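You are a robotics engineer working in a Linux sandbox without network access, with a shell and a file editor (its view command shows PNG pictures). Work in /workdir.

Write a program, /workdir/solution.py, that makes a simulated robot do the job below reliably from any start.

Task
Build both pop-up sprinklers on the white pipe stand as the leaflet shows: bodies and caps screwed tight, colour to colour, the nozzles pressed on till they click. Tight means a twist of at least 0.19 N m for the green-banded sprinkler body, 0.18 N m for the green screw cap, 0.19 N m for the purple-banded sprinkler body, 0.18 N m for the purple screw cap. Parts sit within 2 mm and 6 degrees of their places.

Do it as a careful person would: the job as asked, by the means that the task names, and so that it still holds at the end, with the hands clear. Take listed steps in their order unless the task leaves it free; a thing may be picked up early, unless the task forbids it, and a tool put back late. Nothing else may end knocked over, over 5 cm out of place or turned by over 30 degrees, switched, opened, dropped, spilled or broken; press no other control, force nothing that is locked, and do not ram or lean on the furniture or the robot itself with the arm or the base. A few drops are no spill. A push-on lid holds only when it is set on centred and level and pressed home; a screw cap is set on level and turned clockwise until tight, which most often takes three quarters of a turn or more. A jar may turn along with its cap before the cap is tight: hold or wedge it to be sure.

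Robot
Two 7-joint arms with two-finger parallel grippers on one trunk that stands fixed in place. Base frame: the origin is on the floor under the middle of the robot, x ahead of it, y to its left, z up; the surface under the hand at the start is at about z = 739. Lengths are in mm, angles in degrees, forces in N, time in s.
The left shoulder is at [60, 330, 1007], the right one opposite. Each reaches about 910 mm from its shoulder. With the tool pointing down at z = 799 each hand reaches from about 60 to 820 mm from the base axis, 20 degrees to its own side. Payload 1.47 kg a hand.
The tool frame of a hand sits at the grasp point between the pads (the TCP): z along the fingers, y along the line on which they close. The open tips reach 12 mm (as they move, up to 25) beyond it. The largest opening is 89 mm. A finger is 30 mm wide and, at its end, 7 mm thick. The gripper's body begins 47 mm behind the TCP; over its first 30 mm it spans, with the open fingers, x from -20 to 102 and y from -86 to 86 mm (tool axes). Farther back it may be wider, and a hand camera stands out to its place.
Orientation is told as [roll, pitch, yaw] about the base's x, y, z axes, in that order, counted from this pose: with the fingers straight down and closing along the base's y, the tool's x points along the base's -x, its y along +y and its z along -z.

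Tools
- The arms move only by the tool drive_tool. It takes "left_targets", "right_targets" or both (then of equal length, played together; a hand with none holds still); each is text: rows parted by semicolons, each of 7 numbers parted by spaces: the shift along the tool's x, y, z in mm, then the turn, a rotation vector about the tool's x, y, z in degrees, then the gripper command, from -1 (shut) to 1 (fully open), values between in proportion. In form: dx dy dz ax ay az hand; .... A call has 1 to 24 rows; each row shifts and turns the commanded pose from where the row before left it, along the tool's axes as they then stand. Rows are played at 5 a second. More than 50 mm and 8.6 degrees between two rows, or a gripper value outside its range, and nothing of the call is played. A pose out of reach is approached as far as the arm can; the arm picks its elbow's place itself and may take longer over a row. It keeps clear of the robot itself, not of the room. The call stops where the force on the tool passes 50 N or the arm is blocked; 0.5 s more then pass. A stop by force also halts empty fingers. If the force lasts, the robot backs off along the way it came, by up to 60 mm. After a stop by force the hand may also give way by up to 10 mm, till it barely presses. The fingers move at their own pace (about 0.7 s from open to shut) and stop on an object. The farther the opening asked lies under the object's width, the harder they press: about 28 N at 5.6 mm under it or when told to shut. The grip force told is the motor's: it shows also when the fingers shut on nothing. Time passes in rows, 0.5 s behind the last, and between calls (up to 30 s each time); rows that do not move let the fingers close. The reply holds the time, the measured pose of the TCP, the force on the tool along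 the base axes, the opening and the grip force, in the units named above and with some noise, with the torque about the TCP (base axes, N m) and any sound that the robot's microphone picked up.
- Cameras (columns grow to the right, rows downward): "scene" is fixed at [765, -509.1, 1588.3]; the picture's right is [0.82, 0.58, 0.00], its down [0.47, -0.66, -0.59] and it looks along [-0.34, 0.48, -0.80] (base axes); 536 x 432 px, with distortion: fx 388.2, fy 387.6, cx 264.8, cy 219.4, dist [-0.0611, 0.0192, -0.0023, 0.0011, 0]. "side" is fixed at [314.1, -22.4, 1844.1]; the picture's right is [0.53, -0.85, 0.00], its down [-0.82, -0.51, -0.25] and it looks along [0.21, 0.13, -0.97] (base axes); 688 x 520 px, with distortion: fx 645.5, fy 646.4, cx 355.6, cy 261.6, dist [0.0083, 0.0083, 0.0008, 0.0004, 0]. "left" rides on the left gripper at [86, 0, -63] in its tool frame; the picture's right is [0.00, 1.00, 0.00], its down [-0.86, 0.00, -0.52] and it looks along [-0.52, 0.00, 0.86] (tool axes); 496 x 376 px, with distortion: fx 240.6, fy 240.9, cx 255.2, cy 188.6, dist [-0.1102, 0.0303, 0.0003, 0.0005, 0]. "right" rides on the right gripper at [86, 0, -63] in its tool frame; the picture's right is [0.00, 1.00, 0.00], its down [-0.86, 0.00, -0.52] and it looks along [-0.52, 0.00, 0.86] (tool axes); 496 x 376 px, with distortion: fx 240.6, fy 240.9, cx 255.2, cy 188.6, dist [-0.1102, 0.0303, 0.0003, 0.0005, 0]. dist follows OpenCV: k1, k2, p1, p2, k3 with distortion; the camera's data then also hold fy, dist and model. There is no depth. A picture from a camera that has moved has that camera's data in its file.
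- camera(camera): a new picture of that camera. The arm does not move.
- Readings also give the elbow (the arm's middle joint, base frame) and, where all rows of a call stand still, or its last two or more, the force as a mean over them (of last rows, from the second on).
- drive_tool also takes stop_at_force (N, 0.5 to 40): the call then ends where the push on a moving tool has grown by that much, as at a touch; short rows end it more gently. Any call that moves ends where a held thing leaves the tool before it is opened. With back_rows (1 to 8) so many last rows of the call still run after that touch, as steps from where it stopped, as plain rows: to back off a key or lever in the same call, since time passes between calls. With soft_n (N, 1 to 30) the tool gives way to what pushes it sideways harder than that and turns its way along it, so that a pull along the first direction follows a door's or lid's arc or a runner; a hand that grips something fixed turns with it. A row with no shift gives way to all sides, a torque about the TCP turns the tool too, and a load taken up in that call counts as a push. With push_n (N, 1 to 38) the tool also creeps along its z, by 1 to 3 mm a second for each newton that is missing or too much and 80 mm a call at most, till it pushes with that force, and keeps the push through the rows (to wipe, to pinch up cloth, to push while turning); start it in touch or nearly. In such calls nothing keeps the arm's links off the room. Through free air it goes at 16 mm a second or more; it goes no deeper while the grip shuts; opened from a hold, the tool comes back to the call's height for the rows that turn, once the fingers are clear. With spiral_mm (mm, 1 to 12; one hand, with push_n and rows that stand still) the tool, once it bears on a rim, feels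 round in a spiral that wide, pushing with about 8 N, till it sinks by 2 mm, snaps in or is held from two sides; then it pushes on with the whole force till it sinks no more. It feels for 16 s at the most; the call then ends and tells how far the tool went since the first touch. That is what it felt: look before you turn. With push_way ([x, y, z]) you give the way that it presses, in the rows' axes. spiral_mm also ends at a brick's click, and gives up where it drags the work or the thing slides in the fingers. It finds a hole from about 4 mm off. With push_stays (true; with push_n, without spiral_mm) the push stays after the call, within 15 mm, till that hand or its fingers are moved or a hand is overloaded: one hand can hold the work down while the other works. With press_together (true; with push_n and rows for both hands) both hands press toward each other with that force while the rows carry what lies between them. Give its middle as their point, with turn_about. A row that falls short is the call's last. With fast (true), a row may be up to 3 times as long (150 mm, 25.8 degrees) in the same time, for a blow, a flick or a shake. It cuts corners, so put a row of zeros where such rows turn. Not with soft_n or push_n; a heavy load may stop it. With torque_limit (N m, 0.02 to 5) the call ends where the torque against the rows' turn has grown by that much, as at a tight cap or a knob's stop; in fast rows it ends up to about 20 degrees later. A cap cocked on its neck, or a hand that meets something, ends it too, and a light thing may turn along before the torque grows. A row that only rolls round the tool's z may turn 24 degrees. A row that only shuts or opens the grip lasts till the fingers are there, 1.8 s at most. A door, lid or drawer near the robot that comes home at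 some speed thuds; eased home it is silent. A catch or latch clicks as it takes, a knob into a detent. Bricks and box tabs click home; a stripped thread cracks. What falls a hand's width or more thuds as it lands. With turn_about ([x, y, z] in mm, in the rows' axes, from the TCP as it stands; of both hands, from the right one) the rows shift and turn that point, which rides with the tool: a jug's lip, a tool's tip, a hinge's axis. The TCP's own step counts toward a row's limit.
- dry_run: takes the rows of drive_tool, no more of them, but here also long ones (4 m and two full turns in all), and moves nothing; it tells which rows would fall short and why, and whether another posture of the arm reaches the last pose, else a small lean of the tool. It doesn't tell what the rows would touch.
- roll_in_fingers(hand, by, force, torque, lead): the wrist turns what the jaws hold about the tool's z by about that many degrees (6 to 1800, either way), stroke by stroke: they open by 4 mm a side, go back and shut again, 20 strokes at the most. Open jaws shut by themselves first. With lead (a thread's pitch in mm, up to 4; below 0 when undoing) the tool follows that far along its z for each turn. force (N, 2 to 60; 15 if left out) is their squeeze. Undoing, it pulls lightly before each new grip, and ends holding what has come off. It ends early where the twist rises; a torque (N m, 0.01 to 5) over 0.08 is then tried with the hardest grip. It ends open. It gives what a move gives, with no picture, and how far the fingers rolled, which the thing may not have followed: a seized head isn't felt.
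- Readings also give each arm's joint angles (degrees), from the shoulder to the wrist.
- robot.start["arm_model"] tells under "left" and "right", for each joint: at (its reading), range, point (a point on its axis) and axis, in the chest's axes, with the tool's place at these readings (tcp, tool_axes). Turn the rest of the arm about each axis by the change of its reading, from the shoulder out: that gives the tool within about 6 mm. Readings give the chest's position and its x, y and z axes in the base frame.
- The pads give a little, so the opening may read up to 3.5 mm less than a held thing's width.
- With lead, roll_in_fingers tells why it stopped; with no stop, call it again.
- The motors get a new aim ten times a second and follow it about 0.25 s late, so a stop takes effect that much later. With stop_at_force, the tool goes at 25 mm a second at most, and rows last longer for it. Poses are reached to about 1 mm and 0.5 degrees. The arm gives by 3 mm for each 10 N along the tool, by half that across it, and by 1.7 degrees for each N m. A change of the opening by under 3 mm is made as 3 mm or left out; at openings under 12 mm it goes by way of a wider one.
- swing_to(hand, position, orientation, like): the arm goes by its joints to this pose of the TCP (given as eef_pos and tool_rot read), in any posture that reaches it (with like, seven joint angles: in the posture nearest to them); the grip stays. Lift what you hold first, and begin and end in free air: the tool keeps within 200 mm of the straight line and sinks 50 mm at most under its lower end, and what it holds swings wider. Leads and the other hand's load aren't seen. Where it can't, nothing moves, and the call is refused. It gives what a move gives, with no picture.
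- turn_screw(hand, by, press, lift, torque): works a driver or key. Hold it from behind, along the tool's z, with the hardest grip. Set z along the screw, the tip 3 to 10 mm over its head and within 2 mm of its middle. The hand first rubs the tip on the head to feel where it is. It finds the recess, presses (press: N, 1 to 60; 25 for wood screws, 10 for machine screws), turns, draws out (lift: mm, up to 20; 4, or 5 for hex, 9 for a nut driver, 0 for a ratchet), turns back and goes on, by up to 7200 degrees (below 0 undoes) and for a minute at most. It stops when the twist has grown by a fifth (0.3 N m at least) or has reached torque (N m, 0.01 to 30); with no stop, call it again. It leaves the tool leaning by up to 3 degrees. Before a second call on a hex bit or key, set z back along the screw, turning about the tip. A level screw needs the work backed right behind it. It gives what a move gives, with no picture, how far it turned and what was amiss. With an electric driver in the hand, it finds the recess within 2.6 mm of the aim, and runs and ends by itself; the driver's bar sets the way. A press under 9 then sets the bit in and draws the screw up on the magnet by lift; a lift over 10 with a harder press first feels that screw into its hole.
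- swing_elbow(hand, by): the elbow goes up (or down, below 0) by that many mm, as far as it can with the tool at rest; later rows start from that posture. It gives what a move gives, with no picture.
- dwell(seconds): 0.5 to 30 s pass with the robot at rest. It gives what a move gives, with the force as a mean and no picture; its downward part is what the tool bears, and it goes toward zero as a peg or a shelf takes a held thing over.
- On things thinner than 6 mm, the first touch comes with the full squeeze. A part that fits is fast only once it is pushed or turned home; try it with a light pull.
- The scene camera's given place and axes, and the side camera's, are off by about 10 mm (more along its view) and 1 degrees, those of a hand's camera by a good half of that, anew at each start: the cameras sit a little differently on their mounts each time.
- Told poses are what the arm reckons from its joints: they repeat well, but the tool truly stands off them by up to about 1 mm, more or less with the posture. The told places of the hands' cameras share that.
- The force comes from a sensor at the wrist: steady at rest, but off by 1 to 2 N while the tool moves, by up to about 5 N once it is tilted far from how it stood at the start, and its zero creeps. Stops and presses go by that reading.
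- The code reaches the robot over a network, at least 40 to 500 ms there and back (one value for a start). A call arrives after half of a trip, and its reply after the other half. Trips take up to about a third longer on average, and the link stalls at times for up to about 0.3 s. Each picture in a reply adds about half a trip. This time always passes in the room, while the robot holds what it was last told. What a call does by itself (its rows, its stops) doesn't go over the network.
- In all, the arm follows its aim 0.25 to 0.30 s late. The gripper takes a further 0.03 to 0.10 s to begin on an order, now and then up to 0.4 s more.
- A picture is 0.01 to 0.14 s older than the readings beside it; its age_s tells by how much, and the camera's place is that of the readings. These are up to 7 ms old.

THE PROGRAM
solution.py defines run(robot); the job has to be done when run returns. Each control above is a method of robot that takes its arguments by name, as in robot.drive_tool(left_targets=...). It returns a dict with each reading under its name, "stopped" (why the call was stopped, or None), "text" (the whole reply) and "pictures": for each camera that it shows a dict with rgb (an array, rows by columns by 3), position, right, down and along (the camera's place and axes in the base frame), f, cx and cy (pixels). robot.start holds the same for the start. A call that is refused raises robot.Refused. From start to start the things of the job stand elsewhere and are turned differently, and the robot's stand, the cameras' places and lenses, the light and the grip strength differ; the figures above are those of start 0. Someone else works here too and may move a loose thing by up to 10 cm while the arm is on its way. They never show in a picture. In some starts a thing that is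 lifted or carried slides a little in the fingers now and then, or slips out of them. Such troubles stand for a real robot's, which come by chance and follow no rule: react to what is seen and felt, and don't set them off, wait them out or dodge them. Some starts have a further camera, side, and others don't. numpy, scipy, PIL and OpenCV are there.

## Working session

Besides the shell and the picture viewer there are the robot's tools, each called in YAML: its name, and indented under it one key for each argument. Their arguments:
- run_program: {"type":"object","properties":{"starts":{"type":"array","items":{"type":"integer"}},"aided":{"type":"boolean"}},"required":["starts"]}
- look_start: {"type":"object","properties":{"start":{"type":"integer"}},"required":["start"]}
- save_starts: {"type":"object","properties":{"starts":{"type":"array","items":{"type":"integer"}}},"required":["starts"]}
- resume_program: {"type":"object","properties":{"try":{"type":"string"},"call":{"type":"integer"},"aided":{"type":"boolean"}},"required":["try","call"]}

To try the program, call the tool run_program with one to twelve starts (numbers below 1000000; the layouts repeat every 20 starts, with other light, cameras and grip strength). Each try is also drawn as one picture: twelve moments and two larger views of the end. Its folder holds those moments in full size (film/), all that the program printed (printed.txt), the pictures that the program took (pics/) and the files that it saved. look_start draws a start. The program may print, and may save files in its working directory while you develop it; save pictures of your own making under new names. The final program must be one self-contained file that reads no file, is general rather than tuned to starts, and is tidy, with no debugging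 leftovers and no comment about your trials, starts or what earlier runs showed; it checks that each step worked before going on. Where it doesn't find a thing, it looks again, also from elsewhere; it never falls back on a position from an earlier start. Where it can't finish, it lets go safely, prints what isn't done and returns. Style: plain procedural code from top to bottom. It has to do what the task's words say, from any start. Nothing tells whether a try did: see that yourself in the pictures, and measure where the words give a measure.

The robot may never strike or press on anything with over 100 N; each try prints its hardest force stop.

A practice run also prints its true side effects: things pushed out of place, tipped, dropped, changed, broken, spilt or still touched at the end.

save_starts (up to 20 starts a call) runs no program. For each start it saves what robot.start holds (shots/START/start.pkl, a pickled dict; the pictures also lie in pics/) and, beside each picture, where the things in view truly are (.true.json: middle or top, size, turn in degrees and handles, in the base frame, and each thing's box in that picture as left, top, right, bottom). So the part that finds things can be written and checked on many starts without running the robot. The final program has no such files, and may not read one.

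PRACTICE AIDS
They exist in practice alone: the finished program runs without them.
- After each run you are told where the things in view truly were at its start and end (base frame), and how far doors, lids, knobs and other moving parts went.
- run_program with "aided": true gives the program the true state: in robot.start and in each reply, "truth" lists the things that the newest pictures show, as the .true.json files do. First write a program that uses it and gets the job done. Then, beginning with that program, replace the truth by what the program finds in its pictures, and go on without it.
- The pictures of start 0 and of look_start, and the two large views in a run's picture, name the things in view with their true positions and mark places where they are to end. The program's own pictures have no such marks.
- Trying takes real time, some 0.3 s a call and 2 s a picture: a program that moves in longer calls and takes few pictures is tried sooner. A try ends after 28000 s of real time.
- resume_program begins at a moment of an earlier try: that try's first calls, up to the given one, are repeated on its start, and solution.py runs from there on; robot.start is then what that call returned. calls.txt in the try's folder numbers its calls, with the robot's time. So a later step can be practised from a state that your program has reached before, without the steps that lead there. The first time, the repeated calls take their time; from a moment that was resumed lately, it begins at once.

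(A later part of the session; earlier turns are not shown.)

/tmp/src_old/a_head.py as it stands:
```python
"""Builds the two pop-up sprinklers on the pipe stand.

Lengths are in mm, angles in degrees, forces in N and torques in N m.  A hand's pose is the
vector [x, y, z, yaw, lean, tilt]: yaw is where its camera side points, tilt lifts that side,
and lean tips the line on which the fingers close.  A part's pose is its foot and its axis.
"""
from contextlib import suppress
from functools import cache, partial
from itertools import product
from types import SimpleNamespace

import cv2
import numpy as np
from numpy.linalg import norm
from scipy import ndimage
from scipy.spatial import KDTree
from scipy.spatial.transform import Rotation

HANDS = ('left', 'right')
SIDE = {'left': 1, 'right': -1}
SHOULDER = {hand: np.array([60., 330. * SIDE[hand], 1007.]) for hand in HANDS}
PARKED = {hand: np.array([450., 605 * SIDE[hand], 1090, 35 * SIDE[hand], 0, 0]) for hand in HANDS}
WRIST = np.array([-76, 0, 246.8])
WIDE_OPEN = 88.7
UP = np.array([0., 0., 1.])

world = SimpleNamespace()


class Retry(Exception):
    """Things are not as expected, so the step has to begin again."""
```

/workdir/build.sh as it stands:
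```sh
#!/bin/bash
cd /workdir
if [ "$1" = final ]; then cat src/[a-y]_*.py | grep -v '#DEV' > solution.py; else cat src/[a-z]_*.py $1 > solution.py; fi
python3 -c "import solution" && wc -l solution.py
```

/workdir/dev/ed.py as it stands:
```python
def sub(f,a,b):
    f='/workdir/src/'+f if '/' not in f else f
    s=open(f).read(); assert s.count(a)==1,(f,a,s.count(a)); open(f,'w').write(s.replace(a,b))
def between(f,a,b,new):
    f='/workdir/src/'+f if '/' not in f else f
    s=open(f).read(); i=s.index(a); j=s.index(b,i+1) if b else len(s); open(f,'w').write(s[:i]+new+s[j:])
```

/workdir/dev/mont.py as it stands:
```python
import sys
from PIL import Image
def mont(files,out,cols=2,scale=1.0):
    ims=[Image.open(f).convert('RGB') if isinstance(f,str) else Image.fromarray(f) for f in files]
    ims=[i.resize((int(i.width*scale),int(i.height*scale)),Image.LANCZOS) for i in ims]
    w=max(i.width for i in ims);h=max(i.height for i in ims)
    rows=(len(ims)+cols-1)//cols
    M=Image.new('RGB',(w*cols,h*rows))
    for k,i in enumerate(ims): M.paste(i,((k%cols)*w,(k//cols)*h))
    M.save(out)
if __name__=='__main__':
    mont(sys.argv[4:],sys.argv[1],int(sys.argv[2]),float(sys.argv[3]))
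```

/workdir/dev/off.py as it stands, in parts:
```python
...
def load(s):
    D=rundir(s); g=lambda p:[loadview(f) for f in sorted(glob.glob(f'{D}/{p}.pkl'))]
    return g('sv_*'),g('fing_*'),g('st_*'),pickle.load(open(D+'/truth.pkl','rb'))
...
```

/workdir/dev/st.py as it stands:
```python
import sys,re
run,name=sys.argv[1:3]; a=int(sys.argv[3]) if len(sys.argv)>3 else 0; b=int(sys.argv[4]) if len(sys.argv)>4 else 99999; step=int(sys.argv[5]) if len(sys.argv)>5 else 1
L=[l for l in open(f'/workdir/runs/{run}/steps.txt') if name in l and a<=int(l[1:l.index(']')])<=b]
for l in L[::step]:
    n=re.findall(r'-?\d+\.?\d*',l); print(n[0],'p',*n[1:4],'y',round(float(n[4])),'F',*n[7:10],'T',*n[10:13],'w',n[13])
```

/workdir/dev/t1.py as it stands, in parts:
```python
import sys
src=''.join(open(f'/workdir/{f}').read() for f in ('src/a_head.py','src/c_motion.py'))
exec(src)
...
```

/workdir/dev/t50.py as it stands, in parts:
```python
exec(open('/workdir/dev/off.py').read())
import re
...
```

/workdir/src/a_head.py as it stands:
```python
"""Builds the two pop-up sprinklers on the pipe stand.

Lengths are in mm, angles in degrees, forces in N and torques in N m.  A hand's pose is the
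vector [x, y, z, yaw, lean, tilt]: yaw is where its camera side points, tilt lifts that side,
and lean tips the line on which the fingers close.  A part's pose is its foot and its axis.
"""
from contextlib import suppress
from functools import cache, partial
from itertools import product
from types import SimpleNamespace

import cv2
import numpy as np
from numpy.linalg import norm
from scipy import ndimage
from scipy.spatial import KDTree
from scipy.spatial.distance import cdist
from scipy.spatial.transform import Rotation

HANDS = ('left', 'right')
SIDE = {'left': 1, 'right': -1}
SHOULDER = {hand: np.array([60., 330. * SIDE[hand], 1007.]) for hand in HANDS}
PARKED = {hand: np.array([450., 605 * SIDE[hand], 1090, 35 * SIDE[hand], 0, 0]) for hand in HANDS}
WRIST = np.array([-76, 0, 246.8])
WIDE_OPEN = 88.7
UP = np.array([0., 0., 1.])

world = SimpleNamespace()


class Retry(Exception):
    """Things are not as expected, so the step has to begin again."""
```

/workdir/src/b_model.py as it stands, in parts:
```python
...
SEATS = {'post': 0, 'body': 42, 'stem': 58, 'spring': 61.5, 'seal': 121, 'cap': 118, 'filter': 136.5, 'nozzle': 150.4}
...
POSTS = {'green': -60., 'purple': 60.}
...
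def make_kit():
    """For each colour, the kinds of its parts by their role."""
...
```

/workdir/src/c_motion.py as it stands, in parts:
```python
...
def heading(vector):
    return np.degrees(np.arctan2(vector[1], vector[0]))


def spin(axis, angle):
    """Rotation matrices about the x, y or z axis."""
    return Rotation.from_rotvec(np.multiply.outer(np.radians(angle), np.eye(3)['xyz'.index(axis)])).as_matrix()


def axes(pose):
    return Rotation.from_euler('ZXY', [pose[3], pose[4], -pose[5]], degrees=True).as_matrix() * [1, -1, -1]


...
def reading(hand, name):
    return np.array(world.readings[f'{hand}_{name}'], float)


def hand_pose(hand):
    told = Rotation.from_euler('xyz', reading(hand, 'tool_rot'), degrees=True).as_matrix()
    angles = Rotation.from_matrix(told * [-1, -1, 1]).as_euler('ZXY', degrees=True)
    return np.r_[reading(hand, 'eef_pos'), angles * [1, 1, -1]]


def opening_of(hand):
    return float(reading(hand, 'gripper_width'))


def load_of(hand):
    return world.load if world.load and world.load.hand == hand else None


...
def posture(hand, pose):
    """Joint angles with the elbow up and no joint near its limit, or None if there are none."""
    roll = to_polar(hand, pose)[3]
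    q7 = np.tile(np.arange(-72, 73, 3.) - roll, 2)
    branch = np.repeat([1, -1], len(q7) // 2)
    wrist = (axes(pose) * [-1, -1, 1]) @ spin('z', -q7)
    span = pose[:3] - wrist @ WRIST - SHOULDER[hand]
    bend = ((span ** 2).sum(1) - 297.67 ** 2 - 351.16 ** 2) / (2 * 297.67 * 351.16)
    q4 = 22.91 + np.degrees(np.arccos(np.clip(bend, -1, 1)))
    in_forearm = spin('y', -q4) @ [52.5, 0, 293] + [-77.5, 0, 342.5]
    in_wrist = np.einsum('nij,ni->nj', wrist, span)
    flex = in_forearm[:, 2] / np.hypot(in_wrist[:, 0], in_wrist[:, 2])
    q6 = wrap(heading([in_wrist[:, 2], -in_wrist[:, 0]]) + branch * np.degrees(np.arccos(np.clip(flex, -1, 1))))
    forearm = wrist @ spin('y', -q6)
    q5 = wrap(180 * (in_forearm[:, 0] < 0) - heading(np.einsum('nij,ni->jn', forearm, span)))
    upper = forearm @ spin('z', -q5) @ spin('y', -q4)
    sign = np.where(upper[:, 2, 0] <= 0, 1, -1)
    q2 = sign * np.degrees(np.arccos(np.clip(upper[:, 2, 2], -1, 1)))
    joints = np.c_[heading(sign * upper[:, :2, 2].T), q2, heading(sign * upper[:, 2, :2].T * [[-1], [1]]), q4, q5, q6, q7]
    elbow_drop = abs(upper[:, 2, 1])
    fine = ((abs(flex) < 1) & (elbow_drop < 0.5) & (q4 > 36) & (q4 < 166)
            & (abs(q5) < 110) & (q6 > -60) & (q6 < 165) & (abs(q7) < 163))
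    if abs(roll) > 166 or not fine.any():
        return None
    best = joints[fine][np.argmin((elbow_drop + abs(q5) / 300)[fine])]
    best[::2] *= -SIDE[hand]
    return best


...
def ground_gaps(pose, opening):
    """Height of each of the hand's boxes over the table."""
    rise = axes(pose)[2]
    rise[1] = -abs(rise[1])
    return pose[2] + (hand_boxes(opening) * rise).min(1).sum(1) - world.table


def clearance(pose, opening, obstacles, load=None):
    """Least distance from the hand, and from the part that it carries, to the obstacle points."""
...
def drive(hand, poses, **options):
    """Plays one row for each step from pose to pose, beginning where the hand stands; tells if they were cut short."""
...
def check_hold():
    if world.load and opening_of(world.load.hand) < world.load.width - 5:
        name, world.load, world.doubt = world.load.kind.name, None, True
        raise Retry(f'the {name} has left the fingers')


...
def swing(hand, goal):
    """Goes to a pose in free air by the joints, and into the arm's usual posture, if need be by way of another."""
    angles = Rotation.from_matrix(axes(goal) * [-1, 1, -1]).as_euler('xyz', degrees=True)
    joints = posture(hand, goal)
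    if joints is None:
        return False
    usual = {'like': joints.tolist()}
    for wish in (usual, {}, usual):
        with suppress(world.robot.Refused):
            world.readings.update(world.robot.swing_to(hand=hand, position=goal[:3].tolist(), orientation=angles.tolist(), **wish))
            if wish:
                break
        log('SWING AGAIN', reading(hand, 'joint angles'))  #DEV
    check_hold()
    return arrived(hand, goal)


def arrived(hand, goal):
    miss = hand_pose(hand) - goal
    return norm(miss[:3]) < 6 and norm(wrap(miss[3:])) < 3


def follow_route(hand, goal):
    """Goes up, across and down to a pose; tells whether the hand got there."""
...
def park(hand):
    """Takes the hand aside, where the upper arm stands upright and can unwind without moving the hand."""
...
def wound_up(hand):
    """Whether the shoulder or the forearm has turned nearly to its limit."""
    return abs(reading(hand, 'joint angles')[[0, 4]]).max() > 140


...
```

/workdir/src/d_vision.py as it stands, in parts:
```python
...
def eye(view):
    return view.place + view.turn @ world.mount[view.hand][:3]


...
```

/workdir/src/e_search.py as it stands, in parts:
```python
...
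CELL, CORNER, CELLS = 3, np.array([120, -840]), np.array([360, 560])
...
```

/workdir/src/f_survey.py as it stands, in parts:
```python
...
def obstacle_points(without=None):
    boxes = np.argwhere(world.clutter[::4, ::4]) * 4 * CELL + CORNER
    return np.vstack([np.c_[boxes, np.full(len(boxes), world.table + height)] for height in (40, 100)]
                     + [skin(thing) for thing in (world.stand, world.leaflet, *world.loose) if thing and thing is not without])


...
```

```bash
cd /workdir && python3 - <<'E'
exec(open('dev/ed.py').read())
sub('a_head.py',"np.array([450., 605 * SIDE[hand], 1090,","np.array([494., 634 * SIDE[hand], 1090,")
sub('a_head.py',"WRIST = np.array([-76, 0, 246.8])\n","UPPER_ARM, FOREARM, WRIST = np.array([[52.5, 0, 293], [-77.5, 0, 342.5], [-76, 0, 246.8]])\n")
sub('c_motion.py',"""    bend = ((span ** 2).sum(1) - 297.67 ** 2 - 351.16 ** 2) / (2 * 297.67 * 351.16)
    q4 = 22.91 + np.degrees(np.arccos(np.clip(bend, -1, 1)))
    in_forearm = spin('y', -q4) @ [52.5, 0, 293] + [-77.5, 0, 342.5]
""","""    bend = ((span ** 2).sum(1) - UPPER_ARM @ UPPER_ARM - FOREARM @ FOREARM) / (2 * norm(UPPER_ARM) * norm(FOREARM))
    q4 = heading(FOREARM[::2]) - heading(UPPER_ARM[::2]) + np.degrees(np.arccos(np.clip(bend, -1, 1)))
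    in_forearm = spin('y', -q4) @ UPPER_ARM + FOREARM
""")
between('c_motion.py',"def hand_pose(","def opening_of(",'''def pose_of(place, tool_axes):
    return np.r_[place, Rotation.from_matrix(tool_axes * [1, -1, -1]).as_euler('ZXY', degrees=True) * [1, 1, -1]]


def hand_pose(hand):
    told = Rotation.from_euler('xyz', reading(hand, 'tool_rot'), degrees=True).as_matrix()
    return pose_of(reading(hand, 'eef_pos'), told * [-1, 1, -1])


def pose_at(hand, joints):
    """The hand's pose at these joint angles."""
    place, turn = SHOULDER[hand], np.eye(3)
    for axis, angle, link in zip('zyzyzyz', joints, (0 * UP, 0 * UP, UPPER_ARM, FOREARM, 0 * UP, WRIST, 0 * UP)):
        turn = turn @ spin(axis, angle if axis == 'y' else -SIDE[hand] * angle)
        place = place + turn @ link
    return pose_of(place, turn * [-1, -1, 1])


''')
E
cat > dev/t52.py <<'E'
exec(open('/workdir/dev/off.py').read())
np.set_printoptions(precision=0)
world.table=750
def rep(tag,h,q):
    P=np.array([pose_at(h,j) for j in np.linspace(q,posture(h,PARKED[h]),30)]); g=[ground_gaps(p,88).min() for p in P]
    return f'{tag} {h[0]} {np.array(q)} {P[0]} gap {g[0]:.0f} min {min(g):.0f} x {P[:,0].min():.0f}..{P[:,0].max():.0f} y {P[:,1].min():.0f}..{P[:,1].max():.0f} zmax {P[:,2].max():.0f}',min(g)
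R=[]
for f in glob.glob('/workdir/shots/*/start.pkl'):
    s=pickle.load(open(f,'rb')); world.readings=s
    for h in HANDS:
        assert norm((pose_at(h,reading(h,'joint angles'))-hand_pose(h))[:3])<9
        R.append(rep(f.split('/')[-2],h,reading(h,'joint angles')))
print(len(R))
for r in sorted(R,key=lambda r:r[1])[:3]: print(r[0])
for q in ([175.4,-51.6,-92.3,62.4,-57.6,97.7,24.7],[175.4,-67.8,-89.9,67.6,-77.5,98.2,-89.6],[-12.2,66.4,50.5,25.4,131.1,-93,-121.2],[-25,40.1,11.2,44.7,172.8,-95,-150.6],[-12.1,64.8,23.7,46.1,154,-70.6,-121.3],[171.5,-31.4,-124.4,150.2,27.7,-40.6,-39.9],[145,-13,-175,80,0,86,0],[175.5,-56.3,-94.1,46,-62.2,109.7,-121.1]): print(rep('','right',q)[0])
print(posture('right',PARKED['right']),pose_at('left',posture('left',PARKED['left'])))
E
python3 dev/t52.py
```

```text
40
16 r [ 112.  -50.  -78.  109.  -49.   86. -136.] [ 533. -262.  984.  180.   -0.   -0.] gap 221 min 221 x 487..537 y -634..-262 zmax 1208
17 r [  83.  -44.  -62.  123.  -38.   83. -145.] [ 460. -320. 1009.  180.   -0.   -0.] gap 246 min 246 x 460..496 y -634..-320 zmax 1155
6 r [  18.    3.   12.  106.   -1.   71. -151.] [ 492.  -94. 1013. -180.    0.   -0.] gap 249 min 249 x 492..573 y -634..-94 zmax 1090
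 r [175. -52. -92.  62. -58.  98.  25.] [ 564.   43. 1086.   37.    0.    8.] gap 320 min 320 x 494..603 y -634..43 zmax 1357
 r [175. -68. -90.  68. -78.  98. -90.] [609.  25. 951. 153.  -0.  -8.] gap 185 min 185 x 492..664 y -634..25 zmax 1366
 r [ -12.   66.   50.   25.  131.  -93. -121.] [ 624. -385.  936.  -52.    1.    5.] gap 170 min 170 x 494..848 y -634..-385 zmax 1298
 r [ -25.   40.   11.   45.  173.  -95. -151.] [ 517. -503. 1061.  -47.    0.    1.] gap 297 min 291 x 494..734 y -778..-503 zmax 1342
 r [ -12.   65.   24.   46.  154.  -71. -121.] [ 627. -387.  805.  -52.   -0.    4.] gap 40 min 40 x 494..842 y -634..-387 zmax 1182
 r [ 172.  -31. -124.  150.   28.  -41.  -40.] [443.  -6. 818.  42.   0.  45.] gap 47 min 47 x 443..661 y -634..-6 zmax 1138
 r [ 145  -13 -175   80    0   86    0] [ 529. -604. 1095.  -30.    1.    1.] gap 331 min 327 x 486..529 y -634..-604 zmax 1202
 r [ 176.  -56.  -94.   46.  -62.  110. -121.] [ 630.  -71. 1072.  166.   -0.   -0.] gap 308 min 308 x 483..645 y -634..-71 zmax 1395
[-35.  11.   0.  83.   0.  86.  -0.] [ 494.  634. 1090.   35.    0.    0.]
```

```bash
cd /workdir && python3 - <<'E'
exec(open('dev/ed.py').read())
between('c_motion.py',"def swing(","def arrived(",'''def swing(hand, goal):
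    """Goes to a pose by the joints, a piece at a time, if that way is clear.  The arm ends in its usual posture."""
    start, end, obstacles = reading(hand, 'joint angles'), posture(hand, goal), obstacle_points()
    way = [] if end is None else np.linspace(start, end, 6 * int(abs(end - start).max() / 60) + 7)[1:]
    if all(clearance(pose_at(hand, joints), opening_of(hand), obstacles, load_of(hand)) > 10 for joints in way):
        for joints in way[5::6]:
            pose = pose_at(hand, joints)
            angles = Rotation.from_matrix(axes(pose) * [-1, 1, -1]).as_euler('xyz', degrees=True)
            with suppress(world.robot.Refused):
                world.readings.update(world.robot.swing_to(hand=hand, position=pose[:3].tolist(),
                                                           orientation=angles.tolist(), like=joints.tolist()))
            if abs(joints - reading(hand, 'joint angles')).max() > 10: log('SWING', joints.round(), reading(hand, 'joint angles').round())  #DEV
            check_hold()
    return arrived(hand, goal)


''')
between('c_motion.py',"def park(","def wound_up(",'''def park(hand):
    """Takes the hand aside and unwinds its arm."""
    if wound_up(hand) or not arrived(hand, PARKED[hand]):
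        follow_route(hand, PARKED[hand])
        if not swing(hand, PARKED[hand]):
            raise Retry(f'the {hand} arm did not get aside')


''')
E
cat > dev/h_swing.py <<'E'


def run(robot):
    global log
    log=lambda *a: print(*a) if a[0]!='  >>' else None
    vars(world).update(robot=robot, readings=dict(robot.start), load=None, opening={'right': 0}, clicked=False, kit=make_kit(), table=742., stand=None, leaflet=None, loose=[], clutter=np.zeros(CELLS, bool), fitted={c:list(SEATS) for c in POSTS})
    h='right'
    say=lambda *t: print(*t, hand_pose(h).round(), reading(h,'joint angles').round(), world.readings['time_s'])
    def go(q):
        for j in np.linspace(reading(h,'joint angles'),q,6)[1:]:
            p=pose_at(h,j)
            with suppress(robot.Refused): world.readings.update(robot.swing_to(hand=h, position=p[:3].tolist(), orientation=Rotation.from_matrix(axes(p) * [-1, 1, -1]).as_euler('xyz', degrees=True).tolist(), like=j.tolist()))
        say('AT')
    park(h); say('parked')
    for q in ([-12.2,66.4,50.5,25.4,131.1,-93,-121.2],[175,-51.6,-92.3,62.4,-57.6,97.7,24.7],[120,-5,-155,90,0,83,0],[-170,-10,140,90,0,80,0]):
        go(q); park(h); say('parked')
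        swing(h,np.array([624,-39,1074,175,0,0.])); say('there'); park(h)
E
./build.sh dev/h_swing.py
```

```text
1814 solution.py
```

resume_program:
  try: "031_start97"
  call: 1924

```text
start 97: the program crashed; ended at 2948 s after 8 calls; force stops 0; side effects: pu tall filter is still touched; picture: runs/035_start97/film.png
truly, at the start (base frame, mm): white pipe stand middle [612.0, -108.0, 768.0], turned 80.0 degrees; short riser stem middle [797.0, 149.0, 791.0], turned 112.0 degrees; short riser spring middle [465.0, 268.0, 771.0], turned -44.0 degrees; wiper seal middle [438.0, 39.0, 748.0], turned 143.0 degrees; nozzle filter middle [735.0, 76.0, 752.0], turned 158.0 degrees; tall riser stem middle [423.0, -98.0, 808.0], turned 13.0 degrees; tall riser spring middle [406.0, -409.0, 800.0], turned -142.0 degrees; wiper seal middle [660.0, -309.0, 748.0], turned 82.0 degrees; nozzle filter middle [337.0, -474.0, 752.0], turned -43.0 degrees; green-banded sprinkler body middle [471.0, 217.0, 760.0], turned -139.0 degrees; green screw cap middle [623.0, 86.0, 750.0], turned 162.0 degrees; yellow spray nozzle middle [648.0, 151.0, 750.0], turned -21.0 degrees; purple-banded sprinkler body middle [675.0, -413.0, 760.0], turned 35.0 degrees; purple screw cap middle [385.0, -228.0, 750.0], turned -127.0 degrees; red spray nozzle middle [340.0, -122.0, 750.0], turned 23.0 degrees; wooden parts holder middle [430.0, -390.0, 760.0], turned -142.0 degrees
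truly, at the end (base frame, mm): white pipe stand middle [616.0, -103.0, 768.0], turned 81.0 degrees; short riser stem middle [623.0, -164.0, 849.0], turned 78.0 degrees; wiper seal middle [640.0, -46.0, 905.0], turned 130.0 degrees; nozzle filter middle [735.0, 76.0, 752.0], turned 158.0 degrees; tall riser stem middle [640.0, -46.0, 866.0], turned 174.0 degrees; wiper seal middle [622.0, -165.0, 870.0], turned 98.0 degrees; nozzle filter middle [593.0, -787.0, 1146.0], turned -162.0 degrees; green-banded sprinkler body middle [622.0, -164.0, 826.0], turned -109.0 degrees; green screw cap middle [622.0, -164.0, 867.0], turned -79.0 degrees; yellow spray nozzle middle [648.0, 151.0, 750.0], turned -21.0 degrees; purple-banded sprinkler body middle [640.0, -46.0, 843.0], turned -166.0 degrees; purple screw cap middle [640.0, -46.0, 902.0], turned 4.0 degrees; red spray nozzle middle [340.0, -122.0, 750.0], turned 23.0 degrees
FELL SHORT right [ 494. -634. 1090.  -35.    0.    0.] [ 508. -537. 1064.  -43.    0.    2.] [ -29.3   40.8   12.6   42.9  171.5  -95.1 -157.6] None
SWING [-32.  26.   6.  63.  86.  -5. -79.] [ -30.   33.    8.   53.  130.  -49. -118.]
SWING [-34.  18.   3.  73.  43.  41. -39.] [ -30.   33.    8.   53.  130.  -49. -118.]
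SWING [-35.  11.   0.  83.   0.  86.  -0.] [ -30.   33.    8.   53.  130.  -49. -118.]
Traceback (most recent call last):
  File "solution.py", line 1811, in run
    park(h); say('parked')
    ~~~~^^^
  File "solution.py", line 490, in park
    raise Retry(f'the {hand} arm did not get aside')
<run_path>.Retry: the right arm did not get aside
```

```bash
cd /workdir && ls runs/035_start97 runs/035_start97/film | head -30; python3 - <<'E'
import pickle,glob,numpy as np
for n in range(20):
    s=pickle.load(open(f'/workdir/shots/{n}/start.pkl','rb'))
    print(n,{k:np.round(v['position']).tolist() for k,v in s['pictures'].items() if k in('scene','side')})
E
```

```text
runs/035_start97:
calls.txt
film
film.png
printed.txt
solution.py

runs/035_start97/film:
00_2942s.png
01_2942s.png
02_2942s.png
03_2942s.png
04_2942s.png
05_2942s.png
06_2948s.png
07_2948s.png
08_2948s.png
09_2948s.png
10_2948s.png
11_2948s.png
0 {'scene': [765.0, -509.0, 1588.0], 'side': [314.0, -22.0, 1844.0]}
1 {'scene': [947.0, -536.0, 1518.0], 'side': [297.0, 152.0, 1920.0]}
2 {'scene': [0.0, 879.0, 1443.0], 'side': [683.0, 283.0, 1886.0]}
3 {'scene': [376.0, 820.0, 1481.0], 'side': [745.0, -268.0, 2186.0]}
4 {'scene': [464.0, 831.0, 1375.0], 'side': [379.0, 225.0, 1808.0]}
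5 {'scene': [5.0, -979.0, 1662.0], 'side': [376.0, -133.0, 1839.0]}
6 {'scene': [210.0, -720.0, 1397.0], 'side': [746.0, 79.0, 1846.0]}
7 {'scene': [359.0, 818.0, 1455.0], 'side': [104.0, 263.0, 2161.0]}
8 {'scene': [724.0, 667.0, 1556.0], 'side': [239.0, -73.0, 1854.0]}
9 {'scene': [104.0, 851.0, 1432.0], 'side': [796.0, 0.0, 2149.0]}
10 {'scene': [470.0, -728.0, 1498.0], 'side': [860.0, -100.0, 2224.0]}
11 {'scene': [992.0, -635.0, 1829.0], 'side': [285.0, 34.0, 1822.0]}
12 {'scene': [1033.0, -463.0, 2013.0], 'side': [267.0, -396.0, 1728.0]}
13 {'scene': [322.0, -761.0, 1417.0], 'side': [84.0, 228.0, 2127.0]}
14 {'scene': [432.0, -660.0, 1388.0], 'side': [401.0, 32.0, 1849.0]}
15 {'scene': [287.0, 830.0, 1494.0], 'side': [277.0, 239.0, 1849.0]}
16 {'scene': [230.0, 708.0, 1353.0], 'side': [489.0, -167.0, 2182.0]}
17 {'scene': [574.0, 504.0, 1643.0], 'side': [118.0, 216.0, 2132.0]}
18 {'scene': [194.0, -736.0, 1521.0], 'side': [911.0, 122.0, 1843.0]}
19 {'scene': [151.0, 900.0, 1452.0], 'side': [394.0, 230.0, 2283.0]}
```

View /workdir/runs/035_start97/film.png

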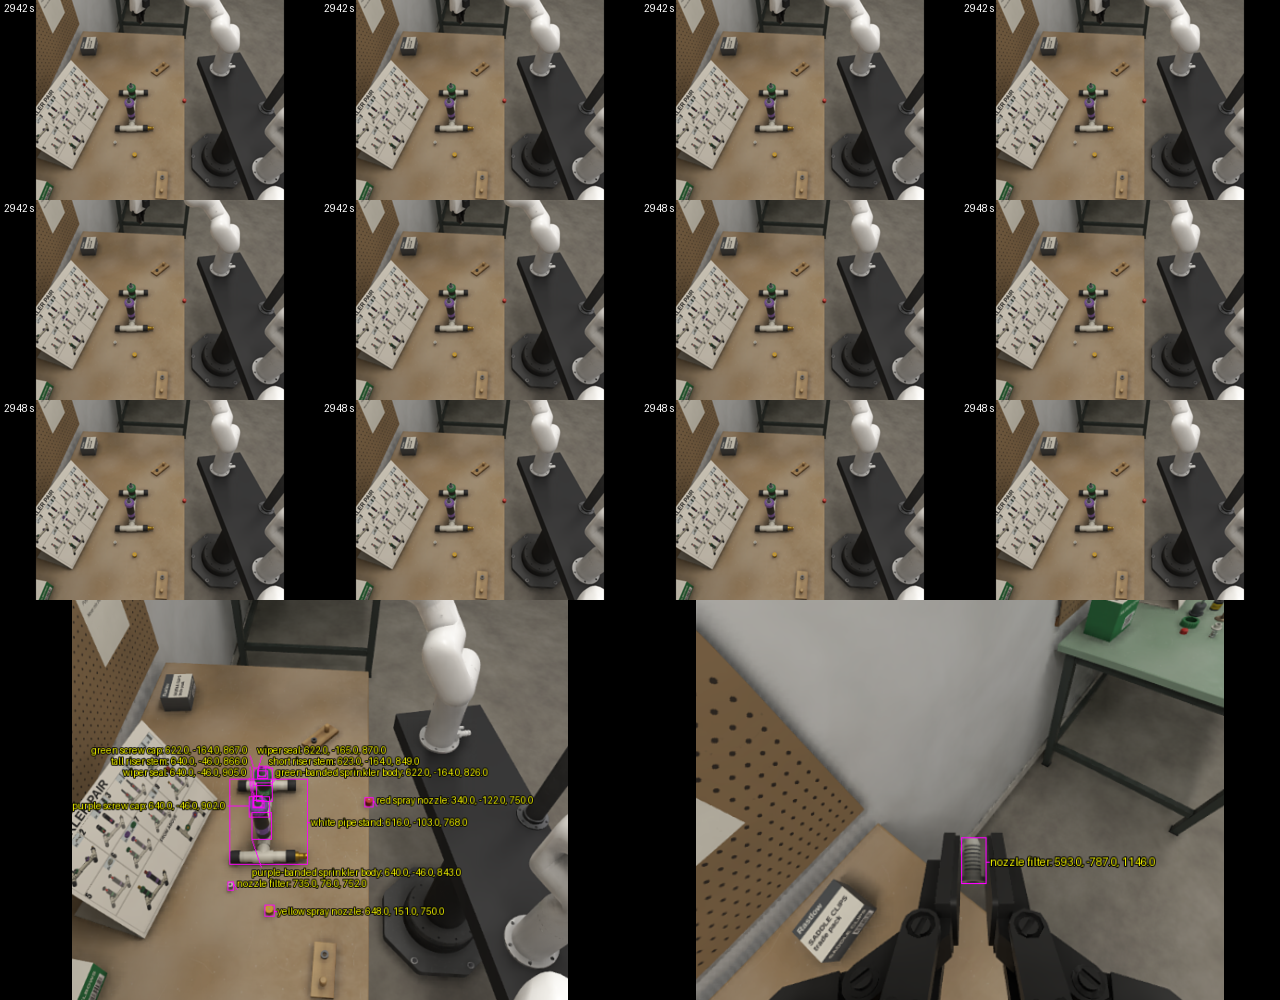

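```bash
cd /workdir && cat > dev/t53.py <<'E'
exec(open('/workdir/dev/off.py').read())
np.set_printoptions(precision=0)
def rep(tag,a,b,h='right'):
    P=np.array([pose_at(h,j) for j in np.linspace(a,b,31)]); L=np.linspace(P[0,:3],P[-1,:3],200)
    R=[Rotation.from_matrix(axes(p)) for p in P]; up=[r.inv().apply(UP) for r in R]; ang=lambda u,v:np.degrees(np.arccos(np.clip(u@v,-1,1)))
    print(tag,P[-1],'dev',round(cdist(P[:,:3],L).min(1).max()),'sink',round(min(P[0,2],P[-1,2])-P[:,2].min()),'zmax',round(P[:,2].max()),'ymin',round(P[:,1].min()),'rmax',round(norm(P[:,:2],axis=1).max()),'sh',round(norm(P[:,:3]-SHOULDER[h],axis=1).max()),'tip',round(ang(up[0],up[-1])),round(max(ang(up[0],u) for u in up)))
F=[-25,40,11,45,173,-95,-151]; G=[-30,33,8,53,130,-49,-118]; K=[-35,0,0,97,0,83,0]
rep('ok',F,G); rep('ok',F,[45,-19,-43,129,47,-34,-54]); rep('ok',[175.4,-51.6,-92.3,62.4,-57.6,97.7,24.7],[76.5,-53.4,-68.2,92.7,-50.8,105.6,36.9]);rep('ok',[76.5,-53.4,-68.2,92.7,-50.8,105.6,36.9],[36.6,38.8,-0.2,42.3,0.3,98.9,0])
rep('NO',G,[-32,26,6,63,86,-5,-79]); rep('NO',G,[-34,18,3,73,43,41,-39]); rep('NO',G,K); rep('NO',[45,-19,-43,129,47,-34,-54],K)
rep('NO',F,[-28,-15,10,133,-3,1,6]); rep('NO',F,[-13,-14,1,134,18,-26,-15]); rep('NO',F,[-35,17,0,88,0,15,0]); rep('NO',F,[-35,21,0,84,0,-5,0])
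rep('NO',[108,0,-144,97,0,83,0],posture('right',np.array([624,-39,1090,175,0,0.])))
E
python3 dev/t53.py
```

```text
ok [ 584. -766. 1170.  -65.    7.   61.] dev 37 sink 2 zmax 1170 ymin -766 rmax 964 sh 701 tip 61 61
ok [ 599. -502. 1247.  -20.   -1.   85.] dev 132 sink 0 zmax 1305 ymin -607 rmax 805 sh 632 tip 84 88
ok [ 450. -605. 1090.  -35.   -0.    0.] dev 115 sink 2 zmax 1090 ymin -605 rmax 754 sh 632 tip 8 8
ok [ 563.   44. 1085.   36.    0.    0.] dev 247 sink 0 zmax 1335 ymin -605 rmax 754 sh 632 tip 0 25
NO [ 685. -769. 1339.  -31.   10.   91.] dev 36 sink 0 zmax 1339 ymin -801 rmax 1030 sh 832 tip 30 30
NO [ 710. -644. 1262.   -6.   12.   60.] dev 141 sink 0 zmax 1352 ymin -801 rmax 1029 sh 837 tip 5 30
NO [ 451. -604. 1088.  -35.    0.    0.] dev 218 sink 0 zmax 1350 ymin -796 rmax 1017 sh 821 tip 61 61
NO [ 451. -604. 1088.  -35.    0.    0.] dev 64 sink 0 zmax 1259 ymin -604 rmax 806 sh 647 tip 85 85
NO [ 601. -498. 1155.  -20.    0.   61.] dev 263 sink 0 zmax 1323 ymin -730 rmax 909 sh 711 tip 60 91
NO [ 599. -500. 1251.  -20.    0.   85.] dev 214 sink 0 zmax 1317 ymin -698 rmax 865 sh 668 tip 85 95
NO [ 665. -754. 1200.  -35.    0.   60.] dev 147 sink 3 zmax 1332 ymin -824 rmax 1027 sh 819 tip 60 93
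NO [ 683. -767. 1280.  -35.    0.   80.] dev 166 sink 3 zmax 1360 ymin -835 rmax 1028 sh 827 tip 80 100Traceback (most recent call last):
  File "/workdir/dev/t53.py", line 11, in <module>
    rep('NO',[108,0,-144,97,0,83,0],posture('right',np.array([624,-39,1090,175,0,0.])))
    ~~~^^^^^^^^^^^^^^^^^^^^^^^^^^^^^^^^^^^^^^^^^^^^^^^^^^^^^^^^^^^^^^^^^^^^^^^^^^^^^^^^
  File "/workdir/dev/t53.py", line 4, in rep
    P=np.array([pose_at(h,j) for j in np.linspace(a,b,31)]); L=np.linspace(P[0,:3],P[-1,:3],200)
                                      ~~~~~~~~~~~^^^^^^^^
    delta = np.subtract(stop, start, dtype=type(dt))
TypeError: unsupported operand type(s) for -: 'NoneType' and 'int'
```

```bash
cd /workdir && python3 - <<'E'
exec(open('dev/ed.py').read())
between('c_motion.py',"def swing(","def arrived(",'''def swing(hand, goal):
    """Goes to a pose by the joints, a piece at a time while the way is clear.  The arm ends in its usual posture."""
    end, obstacles = posture(hand, goal), obstacle_points()
    for _ in range(10):
        start = reading(hand, 'joint angles')
        if end is None or arrived(hand, goal) and abs(end - start).max() < 45:
            break
        way = np.linspace(start, end, int(abs(end - start).max() / 2) + 2)[:31]
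        poses = [pose_at(hand, joints) for joints in way]
        if min(clearance(pose, opening_of(hand), obstacles, load_of(hand)) for pose in poses) < 10:
            break
        angles = Rotation.from_matrix(axes(poses[-1]) * [-1, 1, -1]).as_euler('xyz', degrees=True)
        try:
            world.readings.update(world.robot.swing_to(hand=hand, position=poses[-1][:3].tolist(),
                                                       orientation=angles.tolist(), like=way[-1].tolist()))
        except world.robot.Refused:
            drive(hand, poses)
            log('SWING BY ROWS', start.round(), way[-1].round(), reading(hand, 'joint angles').round())  #DEV
        check_hold()
    return arrived(hand, goal)


''')
sub('dev/h_swing.py',"[624,-39,1074,175,0,0.]","[560,-39,1074,175,0,0.]")
sub('dev/h_swing.py',"""            with suppress(robot.Refused): world""","""            try: world""")
sub('dev/h_swing.py',"""        say('AT')""","""            except robot.Refused: drive(h,[pose_at(h,x) for x in np.linspace(reading(h,'joint angles'),j,40)])
        say('AT')""")
E
./build.sh dev/h_swing.py
```

```text
1821 solution.py
```

resume_program:
  try: "031_start97"
  call: 1924

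```text
start 97: the program ran to its end; ended at 3114 s after 85 calls; force stops 0; side effects: pu tall filter is still touched; picture: runs/036_start97/film.png
truly, at the start (base frame, mm): white pipe stand middle [612.0, -108.0, 768.0], turned 80.0 degrees; short riser stem middle [797.0, 149.0, 791.0], turned 112.0 degrees; short riser spring middle [465.0, 268.0, 771.0], turned -44.0 degrees; wiper seal middle [438.0, 39.0, 748.0], turned 143.0 degrees; nozzle filter middle [735.0, 76.0, 752.0], turned 158.0 degrees; tall riser stem middle [423.0, -98.0, 808.0], turned 13.0 degrees; tall riser spring middle [406.0, -409.0, 800.0], turned -142.0 degrees; wiper seal middle [660.0, -309.0, 748.0], turned 82.0 degrees; nozzle filter middle [337.0, -474.0, 752.0], turned -43.0 degrees; green-banded sprinkler body middle [471.0, 217.0, 760.0], turned -139.0 degrees; green screw cap middle [623.0, 86.0, 750.0], turned 162.0 degrees; yellow spray nozzle middle [648.0, 151.0, 750.0], turned -21.0 degrees; purple-banded sprinkler body middle [675.0, -413.0, 760.0], turned 35.0 degrees; purple screw cap middle [385.0, -228.0, 750.0], turned -127.0 degrees; red spray nozzle middle [340.0, -122.0, 750.0], turned 23.0 degrees; wooden parts holder middle [430.0, -390.0, 760.0], turned -142.0 degrees
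truly, at the end (base frame, mm): white pipe stand middle [616.0, -103.0, 768.0], turned 81.0 degrees; short riser stem middle [623.0, -164.0, 849.0], turned 78.0 degrees; wiper seal middle [640.0, -46.0, 905.0], turned 130.0 degrees; nozzle filter middle [735.0, 76.0, 752.0], turned 158.0 degrees; tall riser stem middle [640.0, -46.0, 866.0], turned 174.0 degrees; wiper seal middle [622.0, -165.0, 870.0], turned 98.0 degrees; nozzle filter middle [488.0, -629.0, 1057.0], turned -74.0 degrees; green-banded sprinkler body middle [622.0, -164.0, 826.0], turned -109.0 degrees; green screw cap middle [622.0, -164.0, 867.0], turned -79.0 degrees; yellow spray nozzle middle [648.0, 151.0, 750.0], turned -21.0 degrees; purple-banded sprinkler body middle [640.0, -46.0, 843.0], turned -166.0 degrees; purple screw cap middle [640.0, -46.0, 902.0], turned 4.0 degrees; red spray nozzle middle [340.0, -122.0, 750.0], turned 23.0 degrees; wooden parts holder middle [430.0, -390.0, 760.0], turned -142.0 degrees
FELL SHORT right [ 494. -634. 1090.  -35.    0.    0.] [ 508. -538. 1064.  -43.    0.    2.] [ -29.4   40.5   12.5   43.3  171.5  -94.8 -157.4] None
SWING BY ROWS [ -32.   31.   11.   56.  114.  -36. -106.] [-34.  21.   5.  69.  58.  24. -54.] [-28.  21.  -3.  70.  62.  25. -56.]
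parked [ 494. -634. 1090.  -35.    0.   -0.] [-32.  11.  -3.  84.   1.  86.  -0.] 2958.7
AT [ 624. -385.  935.  -52.    1.    5.] [ -13.   66.   51.   27.  131.  -92. -121.] 2982.2
FELL SHORT right [ 624. -385.  989.  -52.    1.    5.] [ 621. -384.  956.  -52.    2.    5.] [ -12.6   65.3   55.7   25.   126.7  -95.1 -120.4] None
SWING BY ROWS [ -13.   65.   56.   25.  127.  -95. -120.] [-20.  47.  37.  44.  85. -35. -81.] [-17.  46.  30.  44.  91. -33. -82.]
SWING BY ROWS [-17.  46.  30.  44.  91. -33. -82.] [-26.  29.  15.  64.  46.  26. -41.] [-21.  28.   7.  63.  52.  28. -44.]
parked [ 493. -634. 1090.  -35.   -0.    0.] [-32.  10.  -4.  84.   0.  85.  -1.] 3002.6
there [ 560.  -39. 1074.  175.    0.   -0.] [  29.   22.    2.   71.   -1.   87. -144.] 3008.0
AT [ 566.   39. 1085.   36.    0.    8.] [175. -51. -93.  62. -57.  98.  25.] 3023.1
FELL SHORT right [ 566.   39. 1085.   36.    0.    0.] [ 566.   39. 1086.   36.    0.    8.] [175.4 -51.3 -93.   61.8 -56.8  97.9  24.4] None
parked [ 494. -634. 1090.  -35.    0.   -0.] [-33.  11.  -2.  84.   1.  86.  -0.] 3035.8
there [ 560.  -39. 1074.  175.    0.   -0.] [  29.   22.    2.   71.   -1.   87. -144.] 3042.9
AT [ 475. -626. 1102.  -35.    2.    3.] [ 113.   -5. -148.   90.   -1.   83.    1.] 3057.0
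parked [ 493. -634. 1091.  -35.    0.   -0.] [-33.  11.  -2.  84.   0.  86.  -0.] 3065.3
there [ 560.  -39. 1074.  175.    0.   -0.] [  29.   22.    2.   71.   -1.   87. -144.] 3071.7
AT [ 522. -583. 1078.  -30.   -6.    2.] [-163.  -12.  131.   90.    2.   80.   -2.] 3086.6
SWING BY ROWS [-163.  -21.  113.   83.   20.   89.  -13.] [-103.   -6.   60.   83.   11.   87.   -7.] [-140.    9.  112.   83.   -6.   87.    4.]
parked [ 494. -633. 1090.  -35.    0.   -0.] [-34.  11.  -1.  83.   0.  86.  -0.] 3100.3
there [ 559.  -39. 1074.  175.    0.   -0.] [  29.   22.    2.   71.   -1.   87. -144.] 3106.7
```

```bash
cd /workdir && python3 dev/st.py 031_start99 'seal' 1796 1870 2 | cut -c1-80 | awk '{print $1,$3,$4,$5,"F",$9,$10,$11,$17}'; grep -n -B42 'RETRY the purple body does not' runs/031_start97/log.txt | grep -v "PECK\|survey\|near" | cut -c1-170
```

```text
1801 0.1 0. 198.7 F 0.3 0. 0.1 23.1
1803 -0.6 -0.2 195.4 F 0.4 -0.2 0.1 23.1
1805 -0.2 0. 192.6 F 0.1 0. 0.1 23.1
1808 -0.3 -0.1 189.9 F 0.2 -0.1 0.2 23.1
1808 -0.7 -1.1 188.5 F 0. 0. -0. 23.1
1811 -0.5 -0.2 184.1 F 0.1 -0.1 0.6 23.1
1813 0.1 0.4 182.2 F 0. -0.3 3.7 23.1
1815 0.8 0.4 180.4 F -0.5 -0.6 6.7 23.1
1817 0.2 -0.1 178.3 F -0.8 -0.1 8. 23.1
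1819 0.3 -0.2 176.4 F -0.8 -0.8 10.4 23.1
1821 0.3 0.2 171.6 F -0.7 -0.8 9.9 23.1
1823 -0.2 -0.2 168.8 F -1. -1.1 11.6 23.1
1825 0.1 0.5 168.9 F -2.1 -1.8 17.5 23.1
1827 0.3 0.2 168.8 F -2.5 -2.4 22.5 23.1
1830 -0.2 0.5 164.8 F -2.8 -2.2 21. 23.1
1831 -0.2 0.2 164.8 F -3. -2.2 23.7 23.1
1833 -0.3 -0. 164.7 F -1. -1.1 27. 23.1
1835 -0.2 0.1 164.7 F -2.6 -2.8 31.5 23.1
1837 -0.2 0. 164.6 F -0.2 -0.3 25.6 23.1
1839 -0.5 -0.1 164.7 F 1.4 1.4 20. 23.1
1841 -1.2 -0.6 164.6 F 0.7 1.5 15.1 23.1
1843 -1.8 -2. 162.1 F 0.8 0.8 7.8 23.1
1845 -2.8 -2.8 162.3 F 0.8 0.3 3. 23.1
1847 -3.8 -3.9 165.4 F 0. 0.1 -0.3 23.1
1849 -1.3 -1.5 162.7 F -0.3 -0.1 -0.3 23.1
1851 0.2 0.5 162. F -0.8 -0.6 2.9 23.1
1853 0.5 0.7 161.9 F -0.6 -0.5 6.2 23.1
1855 0.5 0.7 161.6 F -1. -1.2 9.8 23.1
1857 0.6 0.9 161.5 F -3.1 -2.1 13.2 23.1
1860 0.4 0.6 161.1 F -2.1 -1.8 16. 23.1
1862 -0.8 -0.7 157.3 F 0.1 -0.4 0.8 23.1
1863 0. -0. 157.2 F -0.1 -0.4 3.1 23.1
1865 0.2 0.2 157.2 F -1.8 -2.3 7.9 23.1
1867 0.3 0.2 157.2 F -2.5 -2.3 11.5 23.1
1869 0.2 0.2 157.2 F -0.5 -0.4 5.7 23.1
82-[618 p51] table 741.7 stand [ 628.  -110.3  741.7] 0.23 0.78
83-[618 p51] PLAN purple body [ 696. -414.  760.] 213 ('right', (45.0, 47.15451708874289, 1), False)
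85-[643 p53]    close purple body [ 654. -459.  760.] 90 score 0.73 0.9 1.71 err 0.7 
86-[652 p53] ELBOW [ -75.2   44.2   52.9  113.8   22.5   29.5 -100.2] [ -46.6   31.4   20.1  110.6   55.1   42.4 -120.1]
87-[653 p54]   low [-0.08  0.11  0.28] z 0.37 0.87 0.82 1.0
88-[665 p54]   gripped 37.2 36.4 [ 0.33 -0.62 -0.19  0.15 -0.07  0.2 ] [0.  0.  0.1 0.  0.  0. ] [0.2 0.  0.4]
89-[666 p55]   load [-0.3  1.2  0.5 -0. ] [0.82] [0.8] -0.2 37.2
90-[677 p56]   load [ 0.5 -0.8  0.  -0.1] [0.83] [0.81] -0.2 37.2
91-[683 p56]   set down [-0.1  0.2 -0.4] [-0.4 -0.1  3.7]
92-[687 p56] PLAN purple body [ 660. -435.  742.] 7 ('right', (0.0, 345.0, 1), True)
93-[696 p57]   TRUTH purple-banded sprinkler body [659.0, -434.0, 801.0] 1.0 0 [741.0, 861.0]
95-[702 p58]   stand [-0.7 -0.  -0.4] 1.54
97-[718 p60]    close purple body [ 660. -435.  801.] 0 score 0.59 0.69 1.59 err 1.1 
98-[723 p61]   low [ 0.01 -0.12  0.04] z -0.3 0.71 0.75 0.97
99-[733 p61]   gripped 36.3 36.4 [   0.28    0.43    0.35 -360.      0.3    -0.2 ] [0.  0.  0.1 0.  0.  0. ] [ 0.  -0.2  0.1]
100-[734 p62]   load [ 0.1 -0.1  0.3 -0.8] [0.82] [0.81] -0.0 36.3
101-[756 p63]   load [-0.1 -2.1  0.4 -1.1] [0.74] [0.72] 2.2 36.3
102-[756 p63]   SLID 2.2
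103-[756 p63]   aim [-0.03 -0.03 -0.  ] 0.79 [0. 0. 0.] 0.79
122:[939 p63] RETRY the purple body does not go in
```

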